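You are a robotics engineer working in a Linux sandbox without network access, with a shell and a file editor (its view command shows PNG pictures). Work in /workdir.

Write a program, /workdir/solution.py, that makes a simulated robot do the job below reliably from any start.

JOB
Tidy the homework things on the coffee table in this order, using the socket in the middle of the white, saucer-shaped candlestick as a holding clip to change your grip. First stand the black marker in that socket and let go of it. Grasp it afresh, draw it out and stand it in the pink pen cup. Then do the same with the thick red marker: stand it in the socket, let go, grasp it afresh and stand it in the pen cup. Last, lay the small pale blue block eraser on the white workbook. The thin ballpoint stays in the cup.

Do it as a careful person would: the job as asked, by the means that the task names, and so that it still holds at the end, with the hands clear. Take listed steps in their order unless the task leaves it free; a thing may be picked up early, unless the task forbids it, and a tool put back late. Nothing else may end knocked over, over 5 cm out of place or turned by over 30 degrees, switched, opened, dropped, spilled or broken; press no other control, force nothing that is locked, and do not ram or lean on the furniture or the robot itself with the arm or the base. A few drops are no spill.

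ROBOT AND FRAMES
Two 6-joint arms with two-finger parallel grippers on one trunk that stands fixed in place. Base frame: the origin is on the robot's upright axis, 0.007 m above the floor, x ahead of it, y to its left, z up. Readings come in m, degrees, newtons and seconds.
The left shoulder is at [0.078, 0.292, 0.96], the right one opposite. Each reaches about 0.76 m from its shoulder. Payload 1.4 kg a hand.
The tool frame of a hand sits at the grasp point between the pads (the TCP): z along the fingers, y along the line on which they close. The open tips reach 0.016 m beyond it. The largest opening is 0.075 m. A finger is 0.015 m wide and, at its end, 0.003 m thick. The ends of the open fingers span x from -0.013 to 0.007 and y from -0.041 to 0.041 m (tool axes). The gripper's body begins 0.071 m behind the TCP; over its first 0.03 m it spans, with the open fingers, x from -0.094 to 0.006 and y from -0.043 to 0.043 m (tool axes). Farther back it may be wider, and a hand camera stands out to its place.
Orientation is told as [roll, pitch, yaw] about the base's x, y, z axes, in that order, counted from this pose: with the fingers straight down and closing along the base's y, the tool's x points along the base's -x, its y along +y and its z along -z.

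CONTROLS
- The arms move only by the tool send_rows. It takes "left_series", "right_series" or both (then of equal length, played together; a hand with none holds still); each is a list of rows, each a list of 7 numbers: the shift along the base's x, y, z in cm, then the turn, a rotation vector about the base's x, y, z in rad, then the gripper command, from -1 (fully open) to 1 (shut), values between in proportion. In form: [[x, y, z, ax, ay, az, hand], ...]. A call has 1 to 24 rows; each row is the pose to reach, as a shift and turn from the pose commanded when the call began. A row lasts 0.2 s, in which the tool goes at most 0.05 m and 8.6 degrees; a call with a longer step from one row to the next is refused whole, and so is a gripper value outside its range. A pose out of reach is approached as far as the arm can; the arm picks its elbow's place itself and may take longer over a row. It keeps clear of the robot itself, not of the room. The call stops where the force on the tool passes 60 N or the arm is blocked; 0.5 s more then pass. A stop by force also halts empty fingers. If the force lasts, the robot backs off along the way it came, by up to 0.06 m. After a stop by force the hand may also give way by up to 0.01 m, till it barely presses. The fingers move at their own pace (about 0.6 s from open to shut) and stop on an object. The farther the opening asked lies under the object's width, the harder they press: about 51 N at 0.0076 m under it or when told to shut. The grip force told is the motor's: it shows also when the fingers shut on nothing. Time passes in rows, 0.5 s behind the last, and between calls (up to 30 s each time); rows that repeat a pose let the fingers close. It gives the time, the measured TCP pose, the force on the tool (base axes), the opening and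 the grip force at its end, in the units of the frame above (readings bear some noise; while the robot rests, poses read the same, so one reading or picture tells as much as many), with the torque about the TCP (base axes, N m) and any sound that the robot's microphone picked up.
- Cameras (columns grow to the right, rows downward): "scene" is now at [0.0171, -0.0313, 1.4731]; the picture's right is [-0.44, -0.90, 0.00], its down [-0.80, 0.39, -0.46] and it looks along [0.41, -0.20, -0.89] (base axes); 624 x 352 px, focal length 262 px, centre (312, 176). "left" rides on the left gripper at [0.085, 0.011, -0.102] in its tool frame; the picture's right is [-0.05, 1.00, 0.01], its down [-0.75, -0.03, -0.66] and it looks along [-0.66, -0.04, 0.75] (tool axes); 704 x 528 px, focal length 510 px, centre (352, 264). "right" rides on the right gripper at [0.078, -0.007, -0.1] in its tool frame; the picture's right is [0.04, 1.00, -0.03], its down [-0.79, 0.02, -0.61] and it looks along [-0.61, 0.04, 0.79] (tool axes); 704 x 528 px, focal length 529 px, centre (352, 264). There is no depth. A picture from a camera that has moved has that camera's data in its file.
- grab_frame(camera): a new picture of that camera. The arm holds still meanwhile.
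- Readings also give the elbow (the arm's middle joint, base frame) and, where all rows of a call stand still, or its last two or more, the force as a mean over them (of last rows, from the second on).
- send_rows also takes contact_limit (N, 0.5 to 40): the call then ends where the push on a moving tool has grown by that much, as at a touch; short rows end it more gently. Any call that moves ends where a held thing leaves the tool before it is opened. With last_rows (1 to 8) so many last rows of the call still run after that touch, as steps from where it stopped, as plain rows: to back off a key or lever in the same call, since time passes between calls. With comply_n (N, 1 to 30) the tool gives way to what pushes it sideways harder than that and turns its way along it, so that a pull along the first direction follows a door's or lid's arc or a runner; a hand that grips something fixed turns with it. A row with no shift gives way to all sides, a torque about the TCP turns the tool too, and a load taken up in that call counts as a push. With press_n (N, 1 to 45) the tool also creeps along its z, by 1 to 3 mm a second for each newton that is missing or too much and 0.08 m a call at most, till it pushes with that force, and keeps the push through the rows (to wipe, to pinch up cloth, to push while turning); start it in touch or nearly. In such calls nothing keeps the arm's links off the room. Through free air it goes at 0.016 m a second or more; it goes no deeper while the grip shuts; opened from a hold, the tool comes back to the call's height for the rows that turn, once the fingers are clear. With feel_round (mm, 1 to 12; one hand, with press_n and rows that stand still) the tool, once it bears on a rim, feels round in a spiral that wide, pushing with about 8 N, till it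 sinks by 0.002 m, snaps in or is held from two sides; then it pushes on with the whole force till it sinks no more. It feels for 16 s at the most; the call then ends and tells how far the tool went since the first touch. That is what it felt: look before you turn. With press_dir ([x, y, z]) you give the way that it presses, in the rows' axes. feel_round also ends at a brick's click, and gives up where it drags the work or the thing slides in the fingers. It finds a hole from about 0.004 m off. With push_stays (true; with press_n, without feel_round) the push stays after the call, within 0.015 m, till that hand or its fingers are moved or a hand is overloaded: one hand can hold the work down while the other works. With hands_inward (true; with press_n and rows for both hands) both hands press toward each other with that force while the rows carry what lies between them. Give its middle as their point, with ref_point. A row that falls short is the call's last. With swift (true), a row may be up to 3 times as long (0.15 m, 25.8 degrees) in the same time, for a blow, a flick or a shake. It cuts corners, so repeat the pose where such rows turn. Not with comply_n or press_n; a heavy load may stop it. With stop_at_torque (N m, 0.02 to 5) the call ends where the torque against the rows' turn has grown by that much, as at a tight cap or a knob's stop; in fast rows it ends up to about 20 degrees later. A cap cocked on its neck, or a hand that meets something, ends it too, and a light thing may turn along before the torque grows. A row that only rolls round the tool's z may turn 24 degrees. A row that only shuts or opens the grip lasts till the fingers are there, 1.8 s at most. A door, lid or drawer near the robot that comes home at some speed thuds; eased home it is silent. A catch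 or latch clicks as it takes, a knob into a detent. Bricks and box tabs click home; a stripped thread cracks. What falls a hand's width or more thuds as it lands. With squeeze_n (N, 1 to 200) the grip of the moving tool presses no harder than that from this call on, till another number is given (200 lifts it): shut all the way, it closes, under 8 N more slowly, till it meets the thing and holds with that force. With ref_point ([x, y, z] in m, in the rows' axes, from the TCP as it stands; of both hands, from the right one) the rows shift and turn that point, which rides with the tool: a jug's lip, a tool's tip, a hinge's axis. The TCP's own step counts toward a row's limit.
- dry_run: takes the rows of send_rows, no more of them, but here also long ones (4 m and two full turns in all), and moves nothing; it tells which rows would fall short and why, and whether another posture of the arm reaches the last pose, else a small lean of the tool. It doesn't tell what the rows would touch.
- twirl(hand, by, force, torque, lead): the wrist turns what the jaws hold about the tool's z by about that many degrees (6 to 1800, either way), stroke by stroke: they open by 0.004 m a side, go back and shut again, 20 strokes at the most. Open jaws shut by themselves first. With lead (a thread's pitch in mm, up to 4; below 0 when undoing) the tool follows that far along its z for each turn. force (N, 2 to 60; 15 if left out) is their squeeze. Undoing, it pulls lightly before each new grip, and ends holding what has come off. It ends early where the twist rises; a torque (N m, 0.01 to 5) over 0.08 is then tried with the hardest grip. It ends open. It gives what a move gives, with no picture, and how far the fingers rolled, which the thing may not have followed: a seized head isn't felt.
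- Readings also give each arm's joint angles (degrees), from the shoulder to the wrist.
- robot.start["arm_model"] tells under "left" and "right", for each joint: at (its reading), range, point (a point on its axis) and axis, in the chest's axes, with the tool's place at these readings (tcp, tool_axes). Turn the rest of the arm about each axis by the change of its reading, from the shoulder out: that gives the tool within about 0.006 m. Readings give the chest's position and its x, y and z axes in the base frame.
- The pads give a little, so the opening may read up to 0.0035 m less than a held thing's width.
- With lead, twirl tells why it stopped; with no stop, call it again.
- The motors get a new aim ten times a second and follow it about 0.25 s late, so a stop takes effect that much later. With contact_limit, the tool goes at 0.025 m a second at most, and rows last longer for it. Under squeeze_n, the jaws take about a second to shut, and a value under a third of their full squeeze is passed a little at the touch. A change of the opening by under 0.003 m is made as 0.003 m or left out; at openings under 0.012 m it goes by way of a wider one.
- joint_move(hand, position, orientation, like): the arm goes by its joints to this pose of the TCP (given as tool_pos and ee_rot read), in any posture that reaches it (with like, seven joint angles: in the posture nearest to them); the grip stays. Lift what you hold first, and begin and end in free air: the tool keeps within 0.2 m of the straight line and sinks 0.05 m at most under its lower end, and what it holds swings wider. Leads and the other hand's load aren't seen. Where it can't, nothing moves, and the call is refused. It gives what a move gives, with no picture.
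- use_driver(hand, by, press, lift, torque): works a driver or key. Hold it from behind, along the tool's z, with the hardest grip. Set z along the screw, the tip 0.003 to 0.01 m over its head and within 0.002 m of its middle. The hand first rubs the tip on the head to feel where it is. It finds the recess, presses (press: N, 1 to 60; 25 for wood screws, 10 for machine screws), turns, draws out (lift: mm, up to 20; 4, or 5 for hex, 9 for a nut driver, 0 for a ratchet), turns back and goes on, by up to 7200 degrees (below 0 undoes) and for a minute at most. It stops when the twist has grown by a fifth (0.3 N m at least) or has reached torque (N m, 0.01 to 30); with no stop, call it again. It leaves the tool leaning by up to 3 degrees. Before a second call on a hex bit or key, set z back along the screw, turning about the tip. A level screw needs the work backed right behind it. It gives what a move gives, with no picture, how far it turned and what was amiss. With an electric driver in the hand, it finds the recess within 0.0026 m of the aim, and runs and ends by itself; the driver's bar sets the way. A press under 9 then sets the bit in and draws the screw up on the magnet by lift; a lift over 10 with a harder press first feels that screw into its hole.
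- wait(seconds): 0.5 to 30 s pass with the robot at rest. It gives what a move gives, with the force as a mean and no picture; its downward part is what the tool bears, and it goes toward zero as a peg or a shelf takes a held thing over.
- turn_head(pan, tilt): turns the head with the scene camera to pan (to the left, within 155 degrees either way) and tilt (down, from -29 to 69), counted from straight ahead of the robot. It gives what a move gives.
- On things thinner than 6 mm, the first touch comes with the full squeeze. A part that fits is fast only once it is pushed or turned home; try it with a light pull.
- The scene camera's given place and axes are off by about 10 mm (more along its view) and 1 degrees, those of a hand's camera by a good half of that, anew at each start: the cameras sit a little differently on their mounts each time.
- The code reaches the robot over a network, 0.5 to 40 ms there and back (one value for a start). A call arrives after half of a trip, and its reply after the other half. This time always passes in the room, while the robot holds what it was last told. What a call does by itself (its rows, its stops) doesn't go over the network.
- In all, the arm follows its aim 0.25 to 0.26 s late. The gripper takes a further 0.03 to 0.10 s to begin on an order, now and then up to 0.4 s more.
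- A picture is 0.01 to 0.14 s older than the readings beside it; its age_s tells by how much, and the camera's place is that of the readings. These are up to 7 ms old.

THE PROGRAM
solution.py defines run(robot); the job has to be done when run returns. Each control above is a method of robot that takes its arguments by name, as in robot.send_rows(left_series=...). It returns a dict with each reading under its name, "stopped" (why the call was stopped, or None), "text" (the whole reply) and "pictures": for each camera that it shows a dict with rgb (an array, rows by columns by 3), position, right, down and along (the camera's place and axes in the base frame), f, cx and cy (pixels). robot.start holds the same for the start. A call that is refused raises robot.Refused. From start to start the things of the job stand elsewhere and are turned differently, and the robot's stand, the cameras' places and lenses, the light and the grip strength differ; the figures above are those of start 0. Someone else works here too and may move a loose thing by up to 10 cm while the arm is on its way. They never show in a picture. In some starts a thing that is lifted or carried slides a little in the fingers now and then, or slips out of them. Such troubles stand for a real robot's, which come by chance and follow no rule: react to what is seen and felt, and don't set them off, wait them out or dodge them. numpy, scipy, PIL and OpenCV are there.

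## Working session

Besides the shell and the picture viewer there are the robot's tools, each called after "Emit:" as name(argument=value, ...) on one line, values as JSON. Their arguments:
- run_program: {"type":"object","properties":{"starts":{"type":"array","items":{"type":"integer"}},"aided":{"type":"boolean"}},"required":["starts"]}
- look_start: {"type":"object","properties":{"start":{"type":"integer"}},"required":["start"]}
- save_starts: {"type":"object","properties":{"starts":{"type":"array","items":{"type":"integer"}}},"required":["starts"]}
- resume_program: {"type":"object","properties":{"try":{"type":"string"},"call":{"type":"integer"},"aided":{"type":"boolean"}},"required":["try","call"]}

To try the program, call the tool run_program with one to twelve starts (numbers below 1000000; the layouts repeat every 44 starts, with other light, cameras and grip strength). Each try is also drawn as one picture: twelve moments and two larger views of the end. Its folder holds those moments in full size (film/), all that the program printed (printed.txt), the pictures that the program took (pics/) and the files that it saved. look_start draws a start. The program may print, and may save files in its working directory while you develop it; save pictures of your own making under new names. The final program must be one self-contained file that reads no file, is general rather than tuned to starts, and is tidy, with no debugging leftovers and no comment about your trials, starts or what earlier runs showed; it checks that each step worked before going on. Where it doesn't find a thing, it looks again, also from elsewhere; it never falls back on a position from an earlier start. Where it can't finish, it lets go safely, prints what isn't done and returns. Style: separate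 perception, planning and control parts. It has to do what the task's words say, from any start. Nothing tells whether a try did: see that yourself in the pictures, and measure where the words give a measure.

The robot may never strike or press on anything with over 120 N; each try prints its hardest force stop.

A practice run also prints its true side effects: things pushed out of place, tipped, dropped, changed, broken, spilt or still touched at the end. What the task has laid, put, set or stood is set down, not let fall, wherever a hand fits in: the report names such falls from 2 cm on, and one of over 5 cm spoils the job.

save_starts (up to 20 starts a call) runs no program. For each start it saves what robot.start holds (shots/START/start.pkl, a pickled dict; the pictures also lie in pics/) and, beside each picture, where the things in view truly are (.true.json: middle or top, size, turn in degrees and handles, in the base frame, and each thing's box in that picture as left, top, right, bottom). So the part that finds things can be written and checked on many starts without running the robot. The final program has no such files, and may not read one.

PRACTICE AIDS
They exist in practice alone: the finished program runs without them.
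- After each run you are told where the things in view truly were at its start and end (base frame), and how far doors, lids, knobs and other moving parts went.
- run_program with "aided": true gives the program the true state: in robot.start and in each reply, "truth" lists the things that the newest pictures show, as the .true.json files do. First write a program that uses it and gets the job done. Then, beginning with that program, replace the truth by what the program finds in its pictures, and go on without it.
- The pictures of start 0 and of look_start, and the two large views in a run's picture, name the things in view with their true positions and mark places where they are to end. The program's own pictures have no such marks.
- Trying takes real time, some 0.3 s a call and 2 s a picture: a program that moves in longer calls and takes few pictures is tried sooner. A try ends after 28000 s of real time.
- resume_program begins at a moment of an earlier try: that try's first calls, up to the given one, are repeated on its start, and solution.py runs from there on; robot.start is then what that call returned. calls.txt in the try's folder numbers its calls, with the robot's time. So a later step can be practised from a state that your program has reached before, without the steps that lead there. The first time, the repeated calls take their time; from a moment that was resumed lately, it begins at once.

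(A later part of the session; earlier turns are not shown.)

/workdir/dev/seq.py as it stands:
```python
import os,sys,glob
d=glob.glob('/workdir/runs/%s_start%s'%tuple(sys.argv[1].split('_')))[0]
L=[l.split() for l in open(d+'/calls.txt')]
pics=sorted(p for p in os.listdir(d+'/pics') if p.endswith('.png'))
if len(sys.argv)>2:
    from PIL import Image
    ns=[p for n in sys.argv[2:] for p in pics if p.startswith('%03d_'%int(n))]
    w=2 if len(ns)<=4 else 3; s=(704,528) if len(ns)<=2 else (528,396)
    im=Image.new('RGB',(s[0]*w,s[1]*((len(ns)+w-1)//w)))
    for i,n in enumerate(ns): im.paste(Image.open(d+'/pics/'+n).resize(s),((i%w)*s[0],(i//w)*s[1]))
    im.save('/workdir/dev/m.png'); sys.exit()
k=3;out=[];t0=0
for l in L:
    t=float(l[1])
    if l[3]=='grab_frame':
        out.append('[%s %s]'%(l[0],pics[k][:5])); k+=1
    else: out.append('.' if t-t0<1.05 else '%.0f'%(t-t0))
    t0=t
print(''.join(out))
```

View /workdir/dev/m.png

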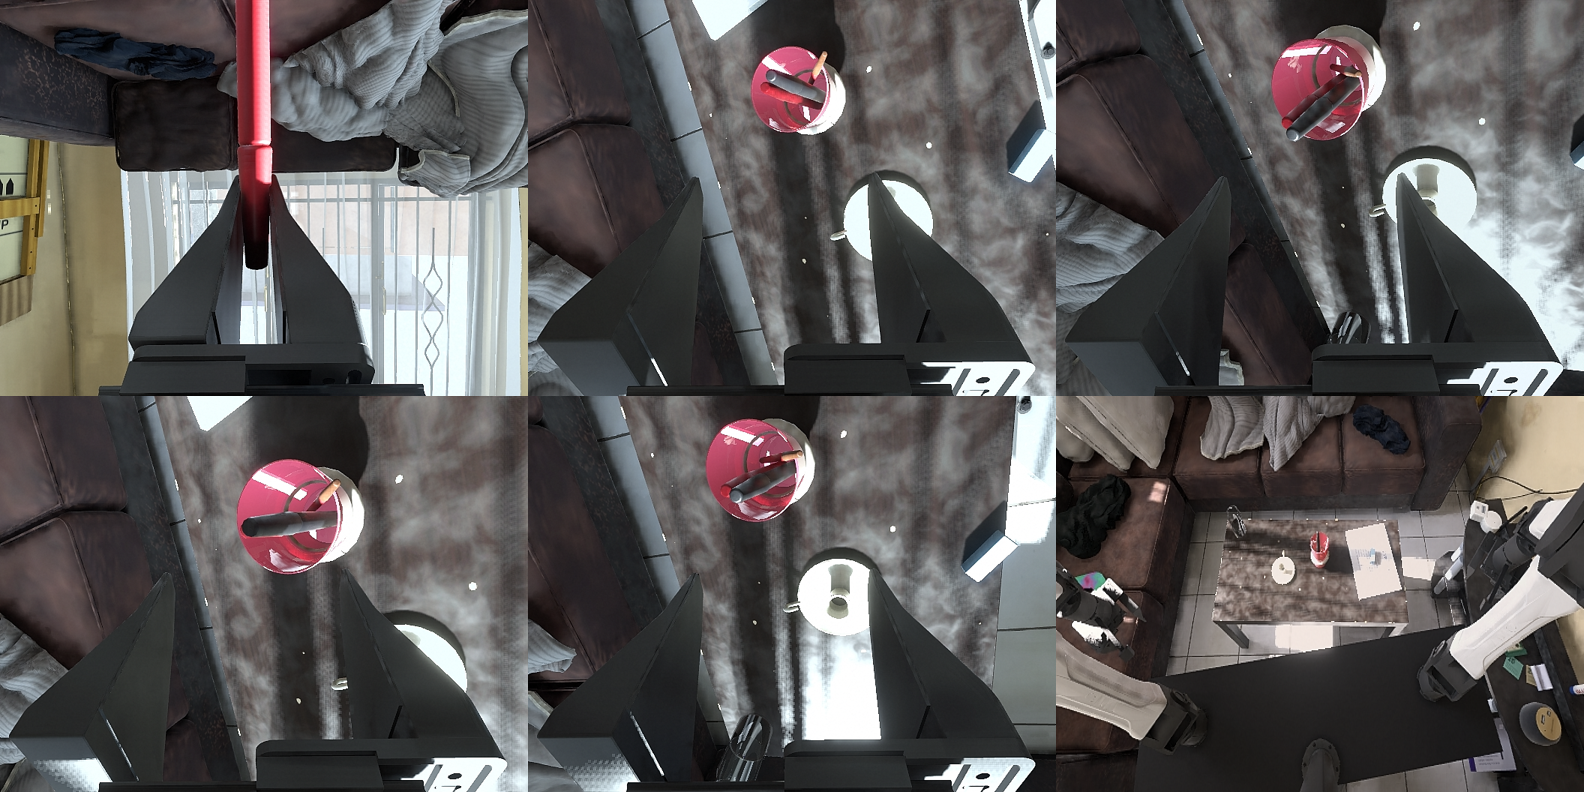

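Emit:
run_program(starts=[6468,6484,6485,6486,6487,6492,6494,6498,6499])

```text
start 6468: the program ran to its end; ended at 638 s after 413 calls; force stops 0; side effects: none; picture: runs/069_start6468/film.png
truly, at the start (base frame, m): marker middle [0.348, -0.032, 0.421], turned -89.0 degrees; white candlestick top [0.485, 0.196, 0.419], turned 1.0 degrees; marker middle [0.345, -0.057, 0.421], turned -89.0 degrees; eraser middle [0.364, 0.125, 0.427], turned -179.0 degrees; workbook middle [0.501, -0.282, 0.421], turned -35.0 degrees; enamel candlestick middle [0.498, 0.197, 0.431], turned 1.0 degrees; ballpoint pen middle [0.497, 0.015, 0.5], turned 113.0 degrees; pen cup middle [0.515, 0.023, 0.476], turned 114.0 degrees; glass middle [0.65, 0.425, 0.479], turned -89.0 degrees; coffee table middle [0.496, 0.056, 0.204], turned -91.0 degrees
truly, at the end (base frame, m): marker middle [0.53, 0.049, 0.525], turned 176.0 degrees; white candlestick top [0.487, 0.211, 0.419], turned 2.0 degrees; marker middle [0.506, 0.025, 0.51], turned 26.0 degrees; eraser middle [0.503, -0.281, 0.441], turned 135.0 degrees; workbook middle [0.501, -0.282, 0.421], turned -35.0 degrees

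start 6484: the program ran to its end; ended at 787 s after 480 calls; force stops 0; side effects: none; picture: runs/069_start6484/film.png
truly, at the start (base frame, m): marker middle [0.417, -0.069, 0.426], turned -90.0 degrees; white candlestick top [0.562, 0.157, 0.424], turned 0.0 degrees; marker middle [0.413, -0.093, 0.426], turned -90.0 degrees; eraser middle [0.407, 0.115, 0.431], turned 87.0 degrees; workbook middle [0.614, -0.288, 0.425], turned -171.0 degrees; ballpoint pen middle [0.563, -0.002, 0.505], turned 43.0 degrees; pen cup middle [0.577, -0.016, 0.481], turned 44.0 degrees; enamel candlestick middle [0.574, 0.157, 0.436], turned 0.0 degrees; coffee table middle [0.568, 0.017, 0.206], turned -92.0 degrees
truly, at the end (base frame, m): marker middle [0.572, 0.012, 0.528], turned 109.0 degrees; white candlestick top [0.569, 0.162, 0.424], turned -1.0 degrees; eraser middle [0.616, -0.288, 0.445], turned -81.0 degrees; workbook middle [0.614, -0.288, 0.425], turned -171.0 degrees
Trying again: the eraser is not seen where it was.

start 6485: the program ran to its end; ended at 663 s after 384 calls; force stops 0; side effects: none; picture: runs/069_start6485/film.png
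truly, at the start (base frame, m): marker middle [0.271, -0.114, 0.433], turned -94.0 degrees; white candlestick top [0.427, 0.103, 0.43], turned -4.0 degrees; marker middle [0.266, -0.138, 0.433], turned -94.0 degrees; eraser middle [0.29, -0.008, 0.438], turned -13.0 degrees; workbook middle [0.465, -0.359, 0.432], turned 18.0 degrees; ballpoint pen middle [0.419, -0.027, 0.512], turned 72.0 degrees; pen cup middle [0.438, -0.032, 0.488], turned 72.0 degrees; enamel candlestick middle [0.44, 0.102, 0.443], turned -4.0 degrees; coffee table middle [0.426, -0.037, 0.214], turned -95.0 degrees; glass middle [0.612, 0.318, 0.49], turned -94.0 degrees
truly, at the end (base frame, m): marker middle [0.449, -0.005, 0.536], turned -178.0 degrees; white candlestick top [0.424, 0.103, 0.43], turned -3.0 degrees; pen cup top [0.438, -0.032, 0.429], turned 72.0 degrees; marker middle [0.434, -0.041, 0.522], turned -139.0 degrees; eraser middle [0.465, -0.358, 0.452], turned -52.0 degrees; workbook middle [0.465, -0.359, 0.432], turned 18.0 degrees

start 6486: the program ran to its end; ended at 587 s after 355 calls; force stops 0; side effects: none; picture: runs/069_start6486/film.png
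truly, at the start (base frame, m): marker middle [0.397, -0.055, 0.437], turned -90.0 degrees; white candlestick top [0.544, 0.175, 0.435], turned 0.0 degrees; marker middle [0.385, -0.032, 0.437], turned -90.0 degrees; eraser middle [0.347, 0.036, 0.442], turned -177.0 degrees; workbook middle [0.657, -0.333, 0.437], turned -85.0 degrees; ballpoint pen middle [0.565, -0.002, 0.516], turned -128.0 degrees; pen cup middle [0.549, 0.01, 0.492], turned -127.0 degrees; enamel candlestick middle [0.556, 0.175, 0.447], turned 0.0 degrees; coffee table middle [0.551, 0.035, 0.211], turned -92.0 degrees
truly, at the end (base frame, m): marker middle [0.544, -0.002, 0.541], turned 141.0 degrees; white candlestick top [0.545, 0.174, 0.435], turned 0.0 degrees; pen cup top [0.549, 0.01, 0.434], turned -128.0 degrees; marker middle [0.541, 0.034, 0.525], turned 129.0 degrees; eraser middle [0.611, -0.338, 0.456], turned 106.0 degrees; workbook middle [0.659, -0.333, 0.437], turned -85.0 degrees
Trying again: the black marker is not seen where it was.

start 6487: the program ran to its end; ended at 596 s after 348 calls; force stops 0; side effects: none; picture: runs/069_start6487/film.png
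truly, at the start (base frame, m): marker middle [0.284, 0.011, 0.451], turned -89.0 degrees; white candlestick top [0.434, 0.292, 0.449], turned 1.0 degrees; marker middle [0.278, 0.08, 0.451], turned -89.0 degrees; eraser middle [0.268, 0.136, 0.456], turned -25.0 degrees; workbook middle [0.406, -0.169, 0.451], turned -159.0 degrees; ballpoint pen middle [0.477, 0.133, 0.531], turned -90.0 degrees; pen cup middle [0.457, 0.132, 0.507], turned -89.0 degrees; enamel candlestick middle [0.446, 0.292, 0.461], turned 1.0 degrees; coffee table middle [0.445, 0.152, 0.223], turned -91.0 degrees
truly, at the end (base frame, m): marker middle [0.458, 0.122, 0.555], turned 158.0 degrees; white candlestick top [0.434, 0.291, 0.449], turned 1.0 degrees; marker middle [0.456, 0.147, 0.541], turned -38.0 degrees; eraser middle [0.399, -0.148, 0.47], turned 11.0 degrees; workbook middle [0.406, -0.169, 0.451], turned -159.0 degrees; glass middle [0.607, 0.539, 0.509], turned -89.0 degrees

start 6492: the program ran to its end; ended at 633 s after 378 calls; force stops 0; side effects: none; picture: runs/069_start6492/film.png
truly, at the start (base frame, m): marker middle [0.397, -0.081, 0.444], turned -89.0 degrees; white candlestick top [0.547, 0.2, 0.442], turned 1.0 degrees; marker middle [0.391, -0.012, 0.444], turned -89.0 degrees; eraser middle [0.371, 0.138, 0.45], turned 81.0 degrees; workbook middle [0.588, -0.27, 0.443], turned -172.0 degrees; ballpoint pen middle [0.587, 0.064, 0.523], turned -34.0 degrees; pen cup middle [0.576, 0.047, 0.499], turned -33.0 degrees; enamel candlestick middle [0.56, 0.2, 0.454], turned 1.0 degrees; coffee table middle [0.558, 0.06, 0.215], turned -91.0 degrees
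truly, at the end (base frame, m): marker middle [0.566, 0.052, 0.548], turned 146.0 degrees; white candlestick top [0.547, 0.201, 0.442], turned 1.0 degrees; marker middle [0.593, 0.025, 0.533], turned 113.0 degrees; eraser middle [0.59, -0.272, 0.464], turned 37.0 degrees; workbook middle [0.588, -0.27, 0.443], turned -172.0 degrees
Trying again: the eraser is not seen where it was.

start 6494: the program ran to its end; ended at 657 s after 396 calls; force stops 0; side effects: none; picture: runs/069_start6494/film.png
truly, at the start (base frame, m): marker middle [0.378, -0.056, 0.421], turned -93.0 degrees; white candlestick top [0.53, 0.162, 0.419], turned -3.0 degrees; marker middle [0.373, -0.08, 0.421], turned -93.0 degrees; eraser middle [0.333, 0.033, 0.428], turned 154.0 degrees; workbook middle [0.595, -0.336, 0.421], turned -95.0 degrees; ballpoint pen middle [0.541, -0.015, 0.501], turned 76.0 degrees; pen cup middle [0.561, -0.018, 0.477], turned 77.0 degrees; enamel candlestick middle [0.543, 0.161, 0.431], turned -3.0 degrees; coffee table middle [0.531, 0.022, 0.204], turned -95.0 degrees
truly, at the end (base frame, m): marker middle [0.563, -0.003, 0.526], turned -29.0 degrees; white candlestick top [0.53, 0.163, 0.419], turned -3.0 degrees; pen cup top [0.561, -0.018, 0.418], turned 77.0 degrees; marker middle [0.557, -0.028, 0.511], turned 14.0 degrees; eraser middle [0.594, -0.335, 0.442], turned 96.0 degrees; workbook middle [0.595, -0.336, 0.421], turned -95.0 degrees
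Trying again: the red marker is not seen where it was.
Trying again: the eraser is not seen where it was.

start 6498: the program ran to its end; ended at 780 s after 464 calls; force stops 0; side effects: none; picture: runs/069_start6498/film.png
truly, at the start (base frame, m): marker middle [0.303, 0.041, 0.456], turned -95.0 degrees; white candlestick top [0.483, 0.306, 0.454], turned -5.0 degrees; marker middle [0.304, 0.111, 0.456], turned -95.0 degrees; eraser middle [0.322, 0.198, 0.461], turned -143.0 degrees; workbook middle [0.559, -0.122, 0.456], turned 90.0 degrees; ballpoint pen middle [0.509, 0.144, 0.535], turned -96.0 degrees; pen cup middle [0.49, 0.145, 0.511], turned -95.0 degrees; enamel candlestick middle [0.496, 0.305, 0.466], turned -5.0 degrees; coffee table middle [0.479, 0.166, 0.225], turned -96.0 degrees
truly, at the end (base frame, m): marker middle [0.467, 0.163, 0.559], turned 39.0 degrees; white candlestick top [0.491, 0.305, 0.454], turned -5.0 degrees; marker middle [0.482, 0.116, 0.545], turned -140.0 degrees; eraser middle [0.57, -0.119, 0.475], turned -80.0 degrees; workbook middle [0.559, -0.122, 0.456], turned 90.0 degrees
Trying again: the candlestick is not seen where it was.
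Trying again: the pen cup is not seen where it was.
Trying again: the candlestick is not seen where it was.
Trying again: the red marker did not go down to the bottom of the cup.
Trying again: the red marker did not go down to the bottom of the cup.
Trying again: the red marker did not go down to the bottom of the cup.

start 6499: the program ran to its end; ended at 616 s after 350 calls; force stops 0; side effects: none; picture: runs/069_start6499/film.png
truly, at the start (base frame, m): marker middle [0.357, -0.104, 0.435], turned -92.0 degrees; white candlestick top [0.511, 0.12, 0.433], turned -2.0 degrees; marker middle [0.346, -0.081, 0.435], turned -92.0 degrees; eraser middle [0.411, 0.057, 0.441], turned -69.0 degrees; workbook middle [0.513, -0.368, 0.435], turned 157.0 degrees; ballpoint pen middle [0.536, -0.059, 0.514], turned -121.0 degrees; pen cup middle [0.519, -0.05, 0.49], turned -120.0 degrees; enamel candlestick middle [0.523, 0.12, 0.445], turned -2.0 degrees; coffee table middle [0.513, -0.02, 0.211], turned -94.0 degrees
truly, at the end (base frame, m): marker middle [0.515, -0.063, 0.539], turned -137.0 degrees; white candlestick top [0.513, 0.118, 0.433], turned -1.0 degrees; marker middle [0.512, -0.026, 0.523], turned -53.0 degrees; eraser middle [0.514, -0.37, 0.455], turned -134.0 degrees; workbook middle [0.513, -0.368, 0.435], turned 157.0 degrees
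Trying again: the black marker is not seen where it was.
```

Emit:
run_program(starts=[6501,6502,6503,6504,6505,6507,6508,6509,6510])

```text
start 6501: the program ran to its end; ended at 525 s after 341 calls; force stops 0; side effects: none; picture: runs/070_start6501/film.png
truly, at the start (base frame, m): marker middle [0.274, -0.345, 0.452], turned -131.0 degrees; white candlestick top [0.535, -0.265, 0.449], turned -41.0 degrees; marker middle [0.279, -0.32, 0.452], turned -131.0 degrees; eraser middle [0.358, -0.185, 0.456], turned -147.0 degrees; workbook middle [0.311, -0.667, 0.451], turned -125.0 degrees; ballpoint pen middle [0.45, -0.396, 0.531], turned 37.0 degrees; pen cup middle [0.463, -0.411, 0.507], turned 38.0 degrees; coffee table middle [0.45, -0.377, 0.226], turned -132.0 degrees; enamel candlestick middle [0.544, -0.273, 0.461], turned -41.0 degrees
truly, at the end (base frame, m): marker middle [0.472, -0.405, 0.556], turned 15.0 degrees; white candlestick top [0.53, -0.266, 0.449], turned -40.0 degrees; marker middle [0.451, -0.413, 0.541], turned -104.0 degrees; eraser middle [0.31, -0.667, 0.47], turned 146.0 degrees; workbook middle [0.311, -0.667, 0.451], turned -125.0 degrees; pen cup middle [0.463, -0.411, 0.507], turned 38.0 degrees

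start 6502: the program ran to its end; ended at 917 s after 527 calls; force stops 0; side effects: pen cup was pushed out of place; candlestick2 was pushed out of place; picture: runs/070_start6502/film.png
truly, at the start (base frame, m): marker middle [0.254, 0.019, 0.435], turned -97.0 degrees; white candlestick top [0.422, 0.228, 0.432], turned -7.0 degrees; marker middle [0.248, -0.004, 0.435], turned -97.0 degrees; eraser middle [0.318, 0.21, 0.44], turned 125.0 degrees; workbook middle [0.496, -0.219, 0.434], turned 70.0 degrees; enamel candlestick middle [0.434, 0.227, 0.444], turned -7.0 degrees; ballpoint pen middle [0.443, 0.065, 0.514], turned -97.0 degrees; pen cup middle [0.423, 0.067, 0.49], turned -97.0 degrees; glass middle [0.618, 0.436, 0.492], turned -97.0 degrees; coffee table middle [0.414, 0.088, 0.215], turned -98.0 degrees
truly, at the end (base frame, m): marker middle [0.441, 0.078, 0.539], turned 171.0 degrees; white candlestick top [0.415, 0.295, 0.432], turned -33.0 degrees; marker middle [0.418, 0.077, 0.524], turned -149.0 degrees; eraser middle [0.499, -0.214, 0.454], turned 20.0 degrees; workbook middle [0.496, -0.219, 0.434], turned 70.0 degrees
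Trying again: the candlestick is not seen where it was.
Trying again: the left wrist cannot turn that far.
Trying again: the left wrist cannot turn that far.
Trying again: the candlestick is not seen where it was.
Trying again: the red marker is not seen where it was.

start 6503: the program ran to its end; ended at 574 s after 339 calls; force stops 0; side effects: none; picture: runs/070_start6503/film.png
truly, at the start (base frame, m): marker middle [0.393, 0.025, 0.451], turned -96.0 degrees; white candlestick top [0.563, 0.238, 0.449], turned -6.0 degrees; marker middle [0.383, 0.049, 0.451], turned -96.0 degrees; eraser middle [0.383, 0.206, 0.457], turned -52.0 degrees; workbook middle [0.545, -0.263, 0.45], turned -3.0 degrees; ballpoint pen middle [0.561, 0.054, 0.53], turned 72.0 degrees; pen cup middle [0.58, 0.049, 0.506], turned 73.0 degrees; enamel candlestick middle [0.576, 0.237, 0.461], turned -6.0 degrees; coffee table middle [0.556, 0.098, 0.225], turned -98.0 degrees
truly, at the end (base frame, m): marker middle [0.581, 0.061, 0.555], turned -150.0 degrees; white candlestick top [0.571, 0.237, 0.449], turned -7.0 degrees; eraser middle [0.546, -0.26, 0.471], turned -114.0 degrees; workbook middle [0.545, -0.263, 0.45], turned -3.0 degrees; round speaker pairing button middle [0.199, -0.786, 0.484], slid to -0.0 (shut 0.0, open 0.002); round speaker power key middle [0.213, -0.817, 0.484], slid to -0.0 (shut 0.0, open 0.002)
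truly, parts that move: round speaker pairing button slides from 0 (shut) to 2 (open) mm: -0 at the start, -0 to -0 on the way, -0 at the end; round speaker power key slides from 0 (shut) to 2 (open) mm: -0 at the start, -0 to -0 on the way, -0 at the end

start 6504: the program ran to its end; ended at 597 s after 353 calls; force stops 0; side effects: none; picture: runs/070_start6504/film.png
truly, at the start (base frame, m): marker middle [0.323, 0.104, 0.44], turned -87.0 degrees; white candlestick top [0.455, 0.343, 0.437], turned 3.0 degrees; marker middle [0.31, 0.126, 0.44], turned -87.0 degrees; eraser middle [0.332, 0.169, 0.445], turned 97.0 degrees; workbook middle [0.554, -0.105, 0.439], turned 4.0 degrees; ballpoint pen middle [0.504, 0.186, 0.519], turned -87.0 degrees; pen cup middle [0.485, 0.185, 0.495], turned -87.0 degrees; enamel candlestick middle [0.468, 0.344, 0.45], turned 3.0 degrees; coffee table middle [0.471, 0.204, 0.213], turned -88.0 degrees; glass middle [0.616, 0.593, 0.497], turned -87.0 degrees
truly, at the end (base frame, m): marker middle [0.483, 0.155, 0.543], turned 56.0 degrees; white candlestick top [0.456, 0.343, 0.437], turned 3.0 degrees; marker middle [0.483, 0.197, 0.529], turned 32.0 degrees; eraser middle [0.56, -0.105, 0.459], turned -67.0 degrees; workbook middle [0.554, -0.105, 0.439], turned 4.0 degrees
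Trying again: the eraser is not seen where it was.

start 6505: the program ran to its end; ended at 621 s after 370 calls; force stops 0; side effects: none; picture: runs/070_start6505/film.png
truly, at the start (base frame, m): marker middle [0.379, -0.081, 0.462], turned -97.0 degrees; white candlestick top [0.568, 0.178, 0.46], turned -7.0 degrees; marker middle [0.383, -0.011, 0.462], turned -97.0 degrees; eraser middle [0.394, 0.125, 0.468], turned 43.0 degrees; workbook middle [0.524, -0.245, 0.462], turned 173.0 degrees; ballpoint pen middle [0.555, -0.009, 0.541], turned 99.0 degrees; enamel candlestick middle [0.58, 0.177, 0.472], turned -7.0 degrees; pen cup middle [0.574, -0.005, 0.517], turned 99.0 degrees; coffee table middle [0.559, 0.038, 0.231], turned -98.0 degrees
truly, at the end (base frame, m): marker middle [0.46, 0.172, 0.462], turned -120.0 degrees; white candlestick top [0.568, 0.179, 0.46], turned -7.0 degrees; marker middle [0.587, 0.016, 0.55], turned -70.0 degrees; eraser middle [0.526, -0.245, 0.482], turned 163.0 degrees; workbook middle [0.524, -0.245, 0.462], turned 173.0 degrees
Trying again: the red marker did not go down to the bottom of the cup.
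Trying again: the eraser slipped out of the fingers.

start 6507: the program ran to its end; ended at 697 s after 453 calls; force stops 0; side effects: none; picture: runs/070_start6507/film.png
truly, at the start (base frame, m): marker middle [0.44, -0.066, 0.433], turned -90.0 degrees; white candlestick top [0.581, 0.162, 0.431], turned 0.0 degrees; marker middle [0.436, -0.09, 0.433], turned -90.0 degrees; eraser middle [0.424, 0.009, 0.439], turned -19.0 degrees; workbook middle [0.608, -0.315, 0.433], turned -95.0 degrees; enamel candlestick middle [0.593, 0.162, 0.443], turned 0.0 degrees; pen cup middle [0.602, 0.002, 0.488], turned -90.0 degrees; ballpoint pen middle [0.622, 0.003, 0.512], turned -90.0 degrees; coffee table middle [0.59, 0.022, 0.214], turned -91.0 degrees
truly, at the end (base frame, m): marker middle [0.607, 0.013, 0.537], turned -6.0 degrees; white candlestick top [0.575, 0.16, 0.431], turned 0.0 degrees; pen cup top [0.603, 0.001, 0.43], turned -89.0 degrees; marker middle [0.585, -0.005, 0.518], turned 61.0 degrees; eraser middle [0.613, -0.314, 0.453], turned -84.0 degrees; workbook middle [0.61, -0.315, 0.433], turned -95.0 degrees
Trying again: the eraser is not seen where it was.

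start 6508: the program ran to its end; ended at 610 s after 376 calls; force stops 0; side effects: none; picture: runs/070_start6508/film.png
truly, at the start (base frame, m): marker middle [0.27, -0.009, 0.442], turned -94.0 degrees; white candlestick top [0.429, 0.208, 0.44], turned -4.0 degrees; pen cup top [0.437, 0.047, 0.438], turned -94.0 degrees; marker middle [0.265, -0.033, 0.442], turned -94.0 degrees; eraser middle [0.331, 0.048, 0.447], turned -88.0 degrees; workbook middle [0.398, -0.292, 0.441], turned 1.0 degrees; ballpoint pen middle [0.457, 0.046, 0.521], turned -95.0 degrees; pen cup middle [0.437, 0.047, 0.497], turned -94.0 degrees; enamel candlestick middle [0.441, 0.207, 0.452], turned -4.0 degrees; coffee table middle [0.427, 0.067, 0.221], turned -96.0 degrees; glass middle [0.617, 0.425, 0.499], turned -94.0 degrees
truly, at the end (base frame, m): marker middle [0.436, 0.036, 0.546], turned -162.0 degrees; white candlestick top [0.425, 0.208, 0.44], turned -4.0 degrees; marker middle [0.435, 0.057, 0.531], turned -135.0 degrees; eraser middle [0.396, -0.292, 0.461], turned -150.0 degrees; workbook middle [0.398, -0.292, 0.441], turned 1.0 degrees
Trying again: the black marker is not seen where it was.

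start 6509: the program ran to its end; ended at 643 s after 392 calls; force stops 0; side effects: none; picture: runs/070_start6509/film.png
truly, at the start (base frame, m): marker middle [0.46, -0.066, 0.448], turned -87.0 degrees; white candlestick top [0.601, 0.219, 0.445], turned 3.0 degrees; marker middle [0.452, 0.003, 0.448], turned -87.0 degrees; eraser middle [0.46, 0.078, 0.453], turned 103.0 degrees; workbook middle [0.654, -0.264, 0.447], turned 146.0 degrees; enamel candlestick middle [0.613, 0.22, 0.457], turned 3.0 degrees; pen cup middle [0.624, 0.045, 0.503], turned 140.0 degrees; coffee table middle [0.616, 0.08, 0.219], turned -89.0 degrees
truly, at the end (base frame, m): marker middle [0.628, 0.073, 0.55], turned 104.0 degrees; white candlestick top [0.6, 0.22, 0.445], turned 3.0 degrees; eraser middle [0.629, -0.247, 0.467], turned 96.0 degrees; workbook middle [0.654, -0.264, 0.447], turned 146.0 degrees
Trying again: the black marker is not seen where it was.

start 6510: the program ran to its end; ended at 736 s after 425 calls; force stops 0; side effects: none; picture: runs/070_start6510/film.png
truly, at the start (base frame, m): marker middle [0.262, -0.211, 0.446], turned -94.0 degrees; white candlestick top [0.438, 0.055, 0.444], turned -4.0 degrees; marker middle [0.263, -0.142, 0.446], turned -94.0 degrees; eraser middle [0.367, -0.096, 0.451], turned -52.0 degrees; workbook middle [0.481, -0.451, 0.446], turned -35.0 degrees; ballpoint pen middle [0.463, -0.098, 0.525], turned -60.0 degrees; pen cup middle [0.447, -0.109, 0.501], turned -59.0 degrees; enamel candlestick middle [0.45, 0.054, 0.456], turned -4.0 degrees; coffee table middle [0.436, -0.085, 0.217], turned -96.0 degrees
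truly, at the end (base frame, m): marker middle [0.449, -0.119, 0.55], turned -6.0 degrees; white candlestick top [0.438, 0.055, 0.444], turned -4.0 degrees; pen cup top [0.447, -0.109, 0.443], turned -59.0 degrees; marker middle [0.439, -0.1, 0.535], turned -106.0 degrees; eraser middle [0.481, -0.452, 0.465], turned 135.0 degrees; workbook middle [0.481, -0.451, 0.446], turned -35.0 degrees
Trying again: the red marker is not seen where it was.
```

```bash
cd /workdir/dev; python3 seq.py 070_6505; python3 seq.py 070_6502
```

```text
441[4 005_s]5[6 007_l]3[8 010_l]5[10 013_l]3[12 015_l]652[16 021_l]3[18 023_l]5[20 026_l]2[22 028_l]625.[27 035_r]5[29 038_r]62[32 042_r]4[34 045_r]3[36 047_r]2[38 050_r]6[40 053_r]3[42 055_r]3[44 058_r]4[46 060_r]4[48 063_r]8263[53 070_l]11111.....[64 083_l]31262[70 090_l]2[72 092_l]2[74 094_l]3[76 097_l]31[79 100_l]41[82 104_l]51..1....1.....2236[102 127_l]3[104 129_l]6[106 131_l]2[108 134_l]3[110 136_l]652[114 141_l]121.3111122[126 154_l]2[128 156_l]3[130 158_l]311...................1222[157 187_l]2[159 190_l]4[161 192_l]6[163 194_l]11111.....[174 206_l]31262[180 213_l]3[182 215_l]3[184 217_l]2[186 219_l]31[189 222_l]41[192 226_l]51.......1......2222[213 248_l]3[215 250_l]3[217 252_l]2[219 255_l]3[221 257_l]72[224 260_l]12114111122[236 273_l]2[238 275_l]3[240 277_l][241 278_s]111................461[264 302_l]65.[268 306_l]2[270 308_l]7.[273 312_l]2[275 314_l]3[277 316_l][278 317_s]211...................2215[305 345_l]2[307 347_l]845[311 352_r]56[314 355_l]664[318 359_r]21111...212424[333 375_r]3[335 377_r]4[337 380_r]64[340 383_r]31111...2124[353 397_s]21....1213[364 408_r]3[366 410_r]5..[370 414_s]
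541[4 006_s]5[6 008_l]62[9 012_l]3[11 015_l]64[14 019_l]5[16 022_l]4[18 024_l]4[20 027_l]6.1[24 032_s]61[27 036_l]6[29 039_l]7352[34 046_r]5[36 049_r]3[38 051_r]5[40 054_r]52[43 058_r]2[45 060_r]6[47 063_r]3[49 065_r]3[51 068_r]4[53 070_r]6[55 073_r]8362[60 080_l]21111.....[71 092_l]21262[77 100_l]2[79 102_l]3[81 104_l]3[83 106_l]31[86 110_l]562[90 115_l]4[92 117_l]5[94 120_l]262[98 124_l]62[101 128_l]24[104 131_l]4[106 134_l]64[109 137_l]4[111 140_l]21[114 143_l]36.11...12223[128 159_l]6[130 161_l]71[133 164_l]21111....[143 175_l]21263[149 182_l]2[151 184_l]2[153 186_l]2[155 188_l]31[158 191_l]41[161 195_l]411......1.....2223[181 216_l]4[183 218_l]3[185 220_l]4[187 223_l]2[189 225_l]4[191 227_l]5[193 229_l]22113111122[205 242_l]2[207 244_l]3[209 246_l]311.............1.....1215[236 275_l]5[238 277_l]5[240 279_l]13362[245 285_r]11111.....[256 296_r]324[260 301_r]125[263 304_r]11111.....[274 316_r]312311.......1122646.[296 339_l]3[298 341_l]61[301 344_l]21111.....[312 356_l]31261[318 362_l]2[320 364_l]3[322 366_l]3[324 368_l]31[327 371_l]41[330 375_l]41......1.......211[350 395_l]11....2211[361 407_l]11.....211[372 418_l]11.......1......2225[393 440_l]5[395 442_l]3[397 444_l]3[399 446_l]3[401 448_l]7[403 450_l]221131111262[416 464_l]2[418 466_l]3[420 468_l]211....................22123[449 498_l]3[451 500_l]824[455 504_r]45[458 508_l]6[460 510_l]21111.1.312611........222653[489 540_r]4[491 542_r]65[494 545_r]21111...3124[507 559_s]21..1....1213[521 573_r]4[523 575_r]511[527 579_s]
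```

```bash
cd /workdir/dev && python3 seq.py 070_6505 345 347 352 355 375 377 380 397 414
```

```text
(no output)
```

View /workdir/dev/m.png

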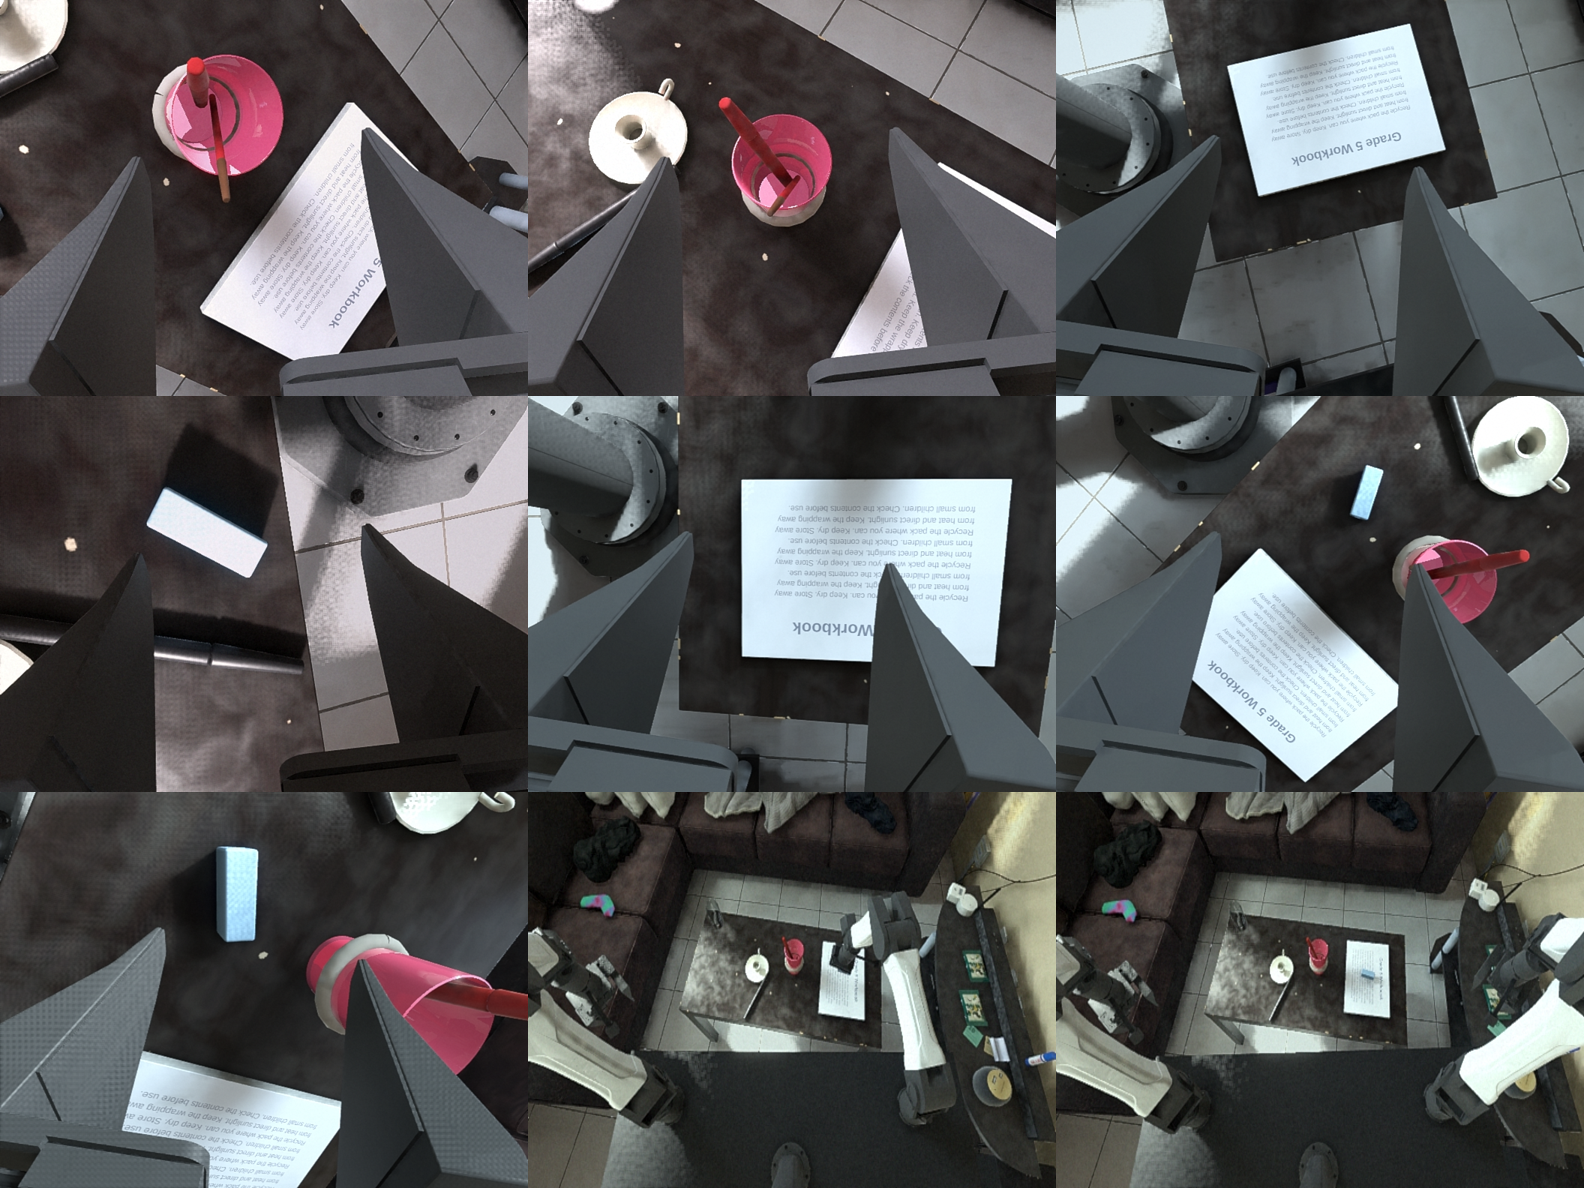

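```bash
cd /workdir/dev && python3 seq.py 070_6505 127 158 187 190 192 255 278 302 306
```

```text
(no output)
```

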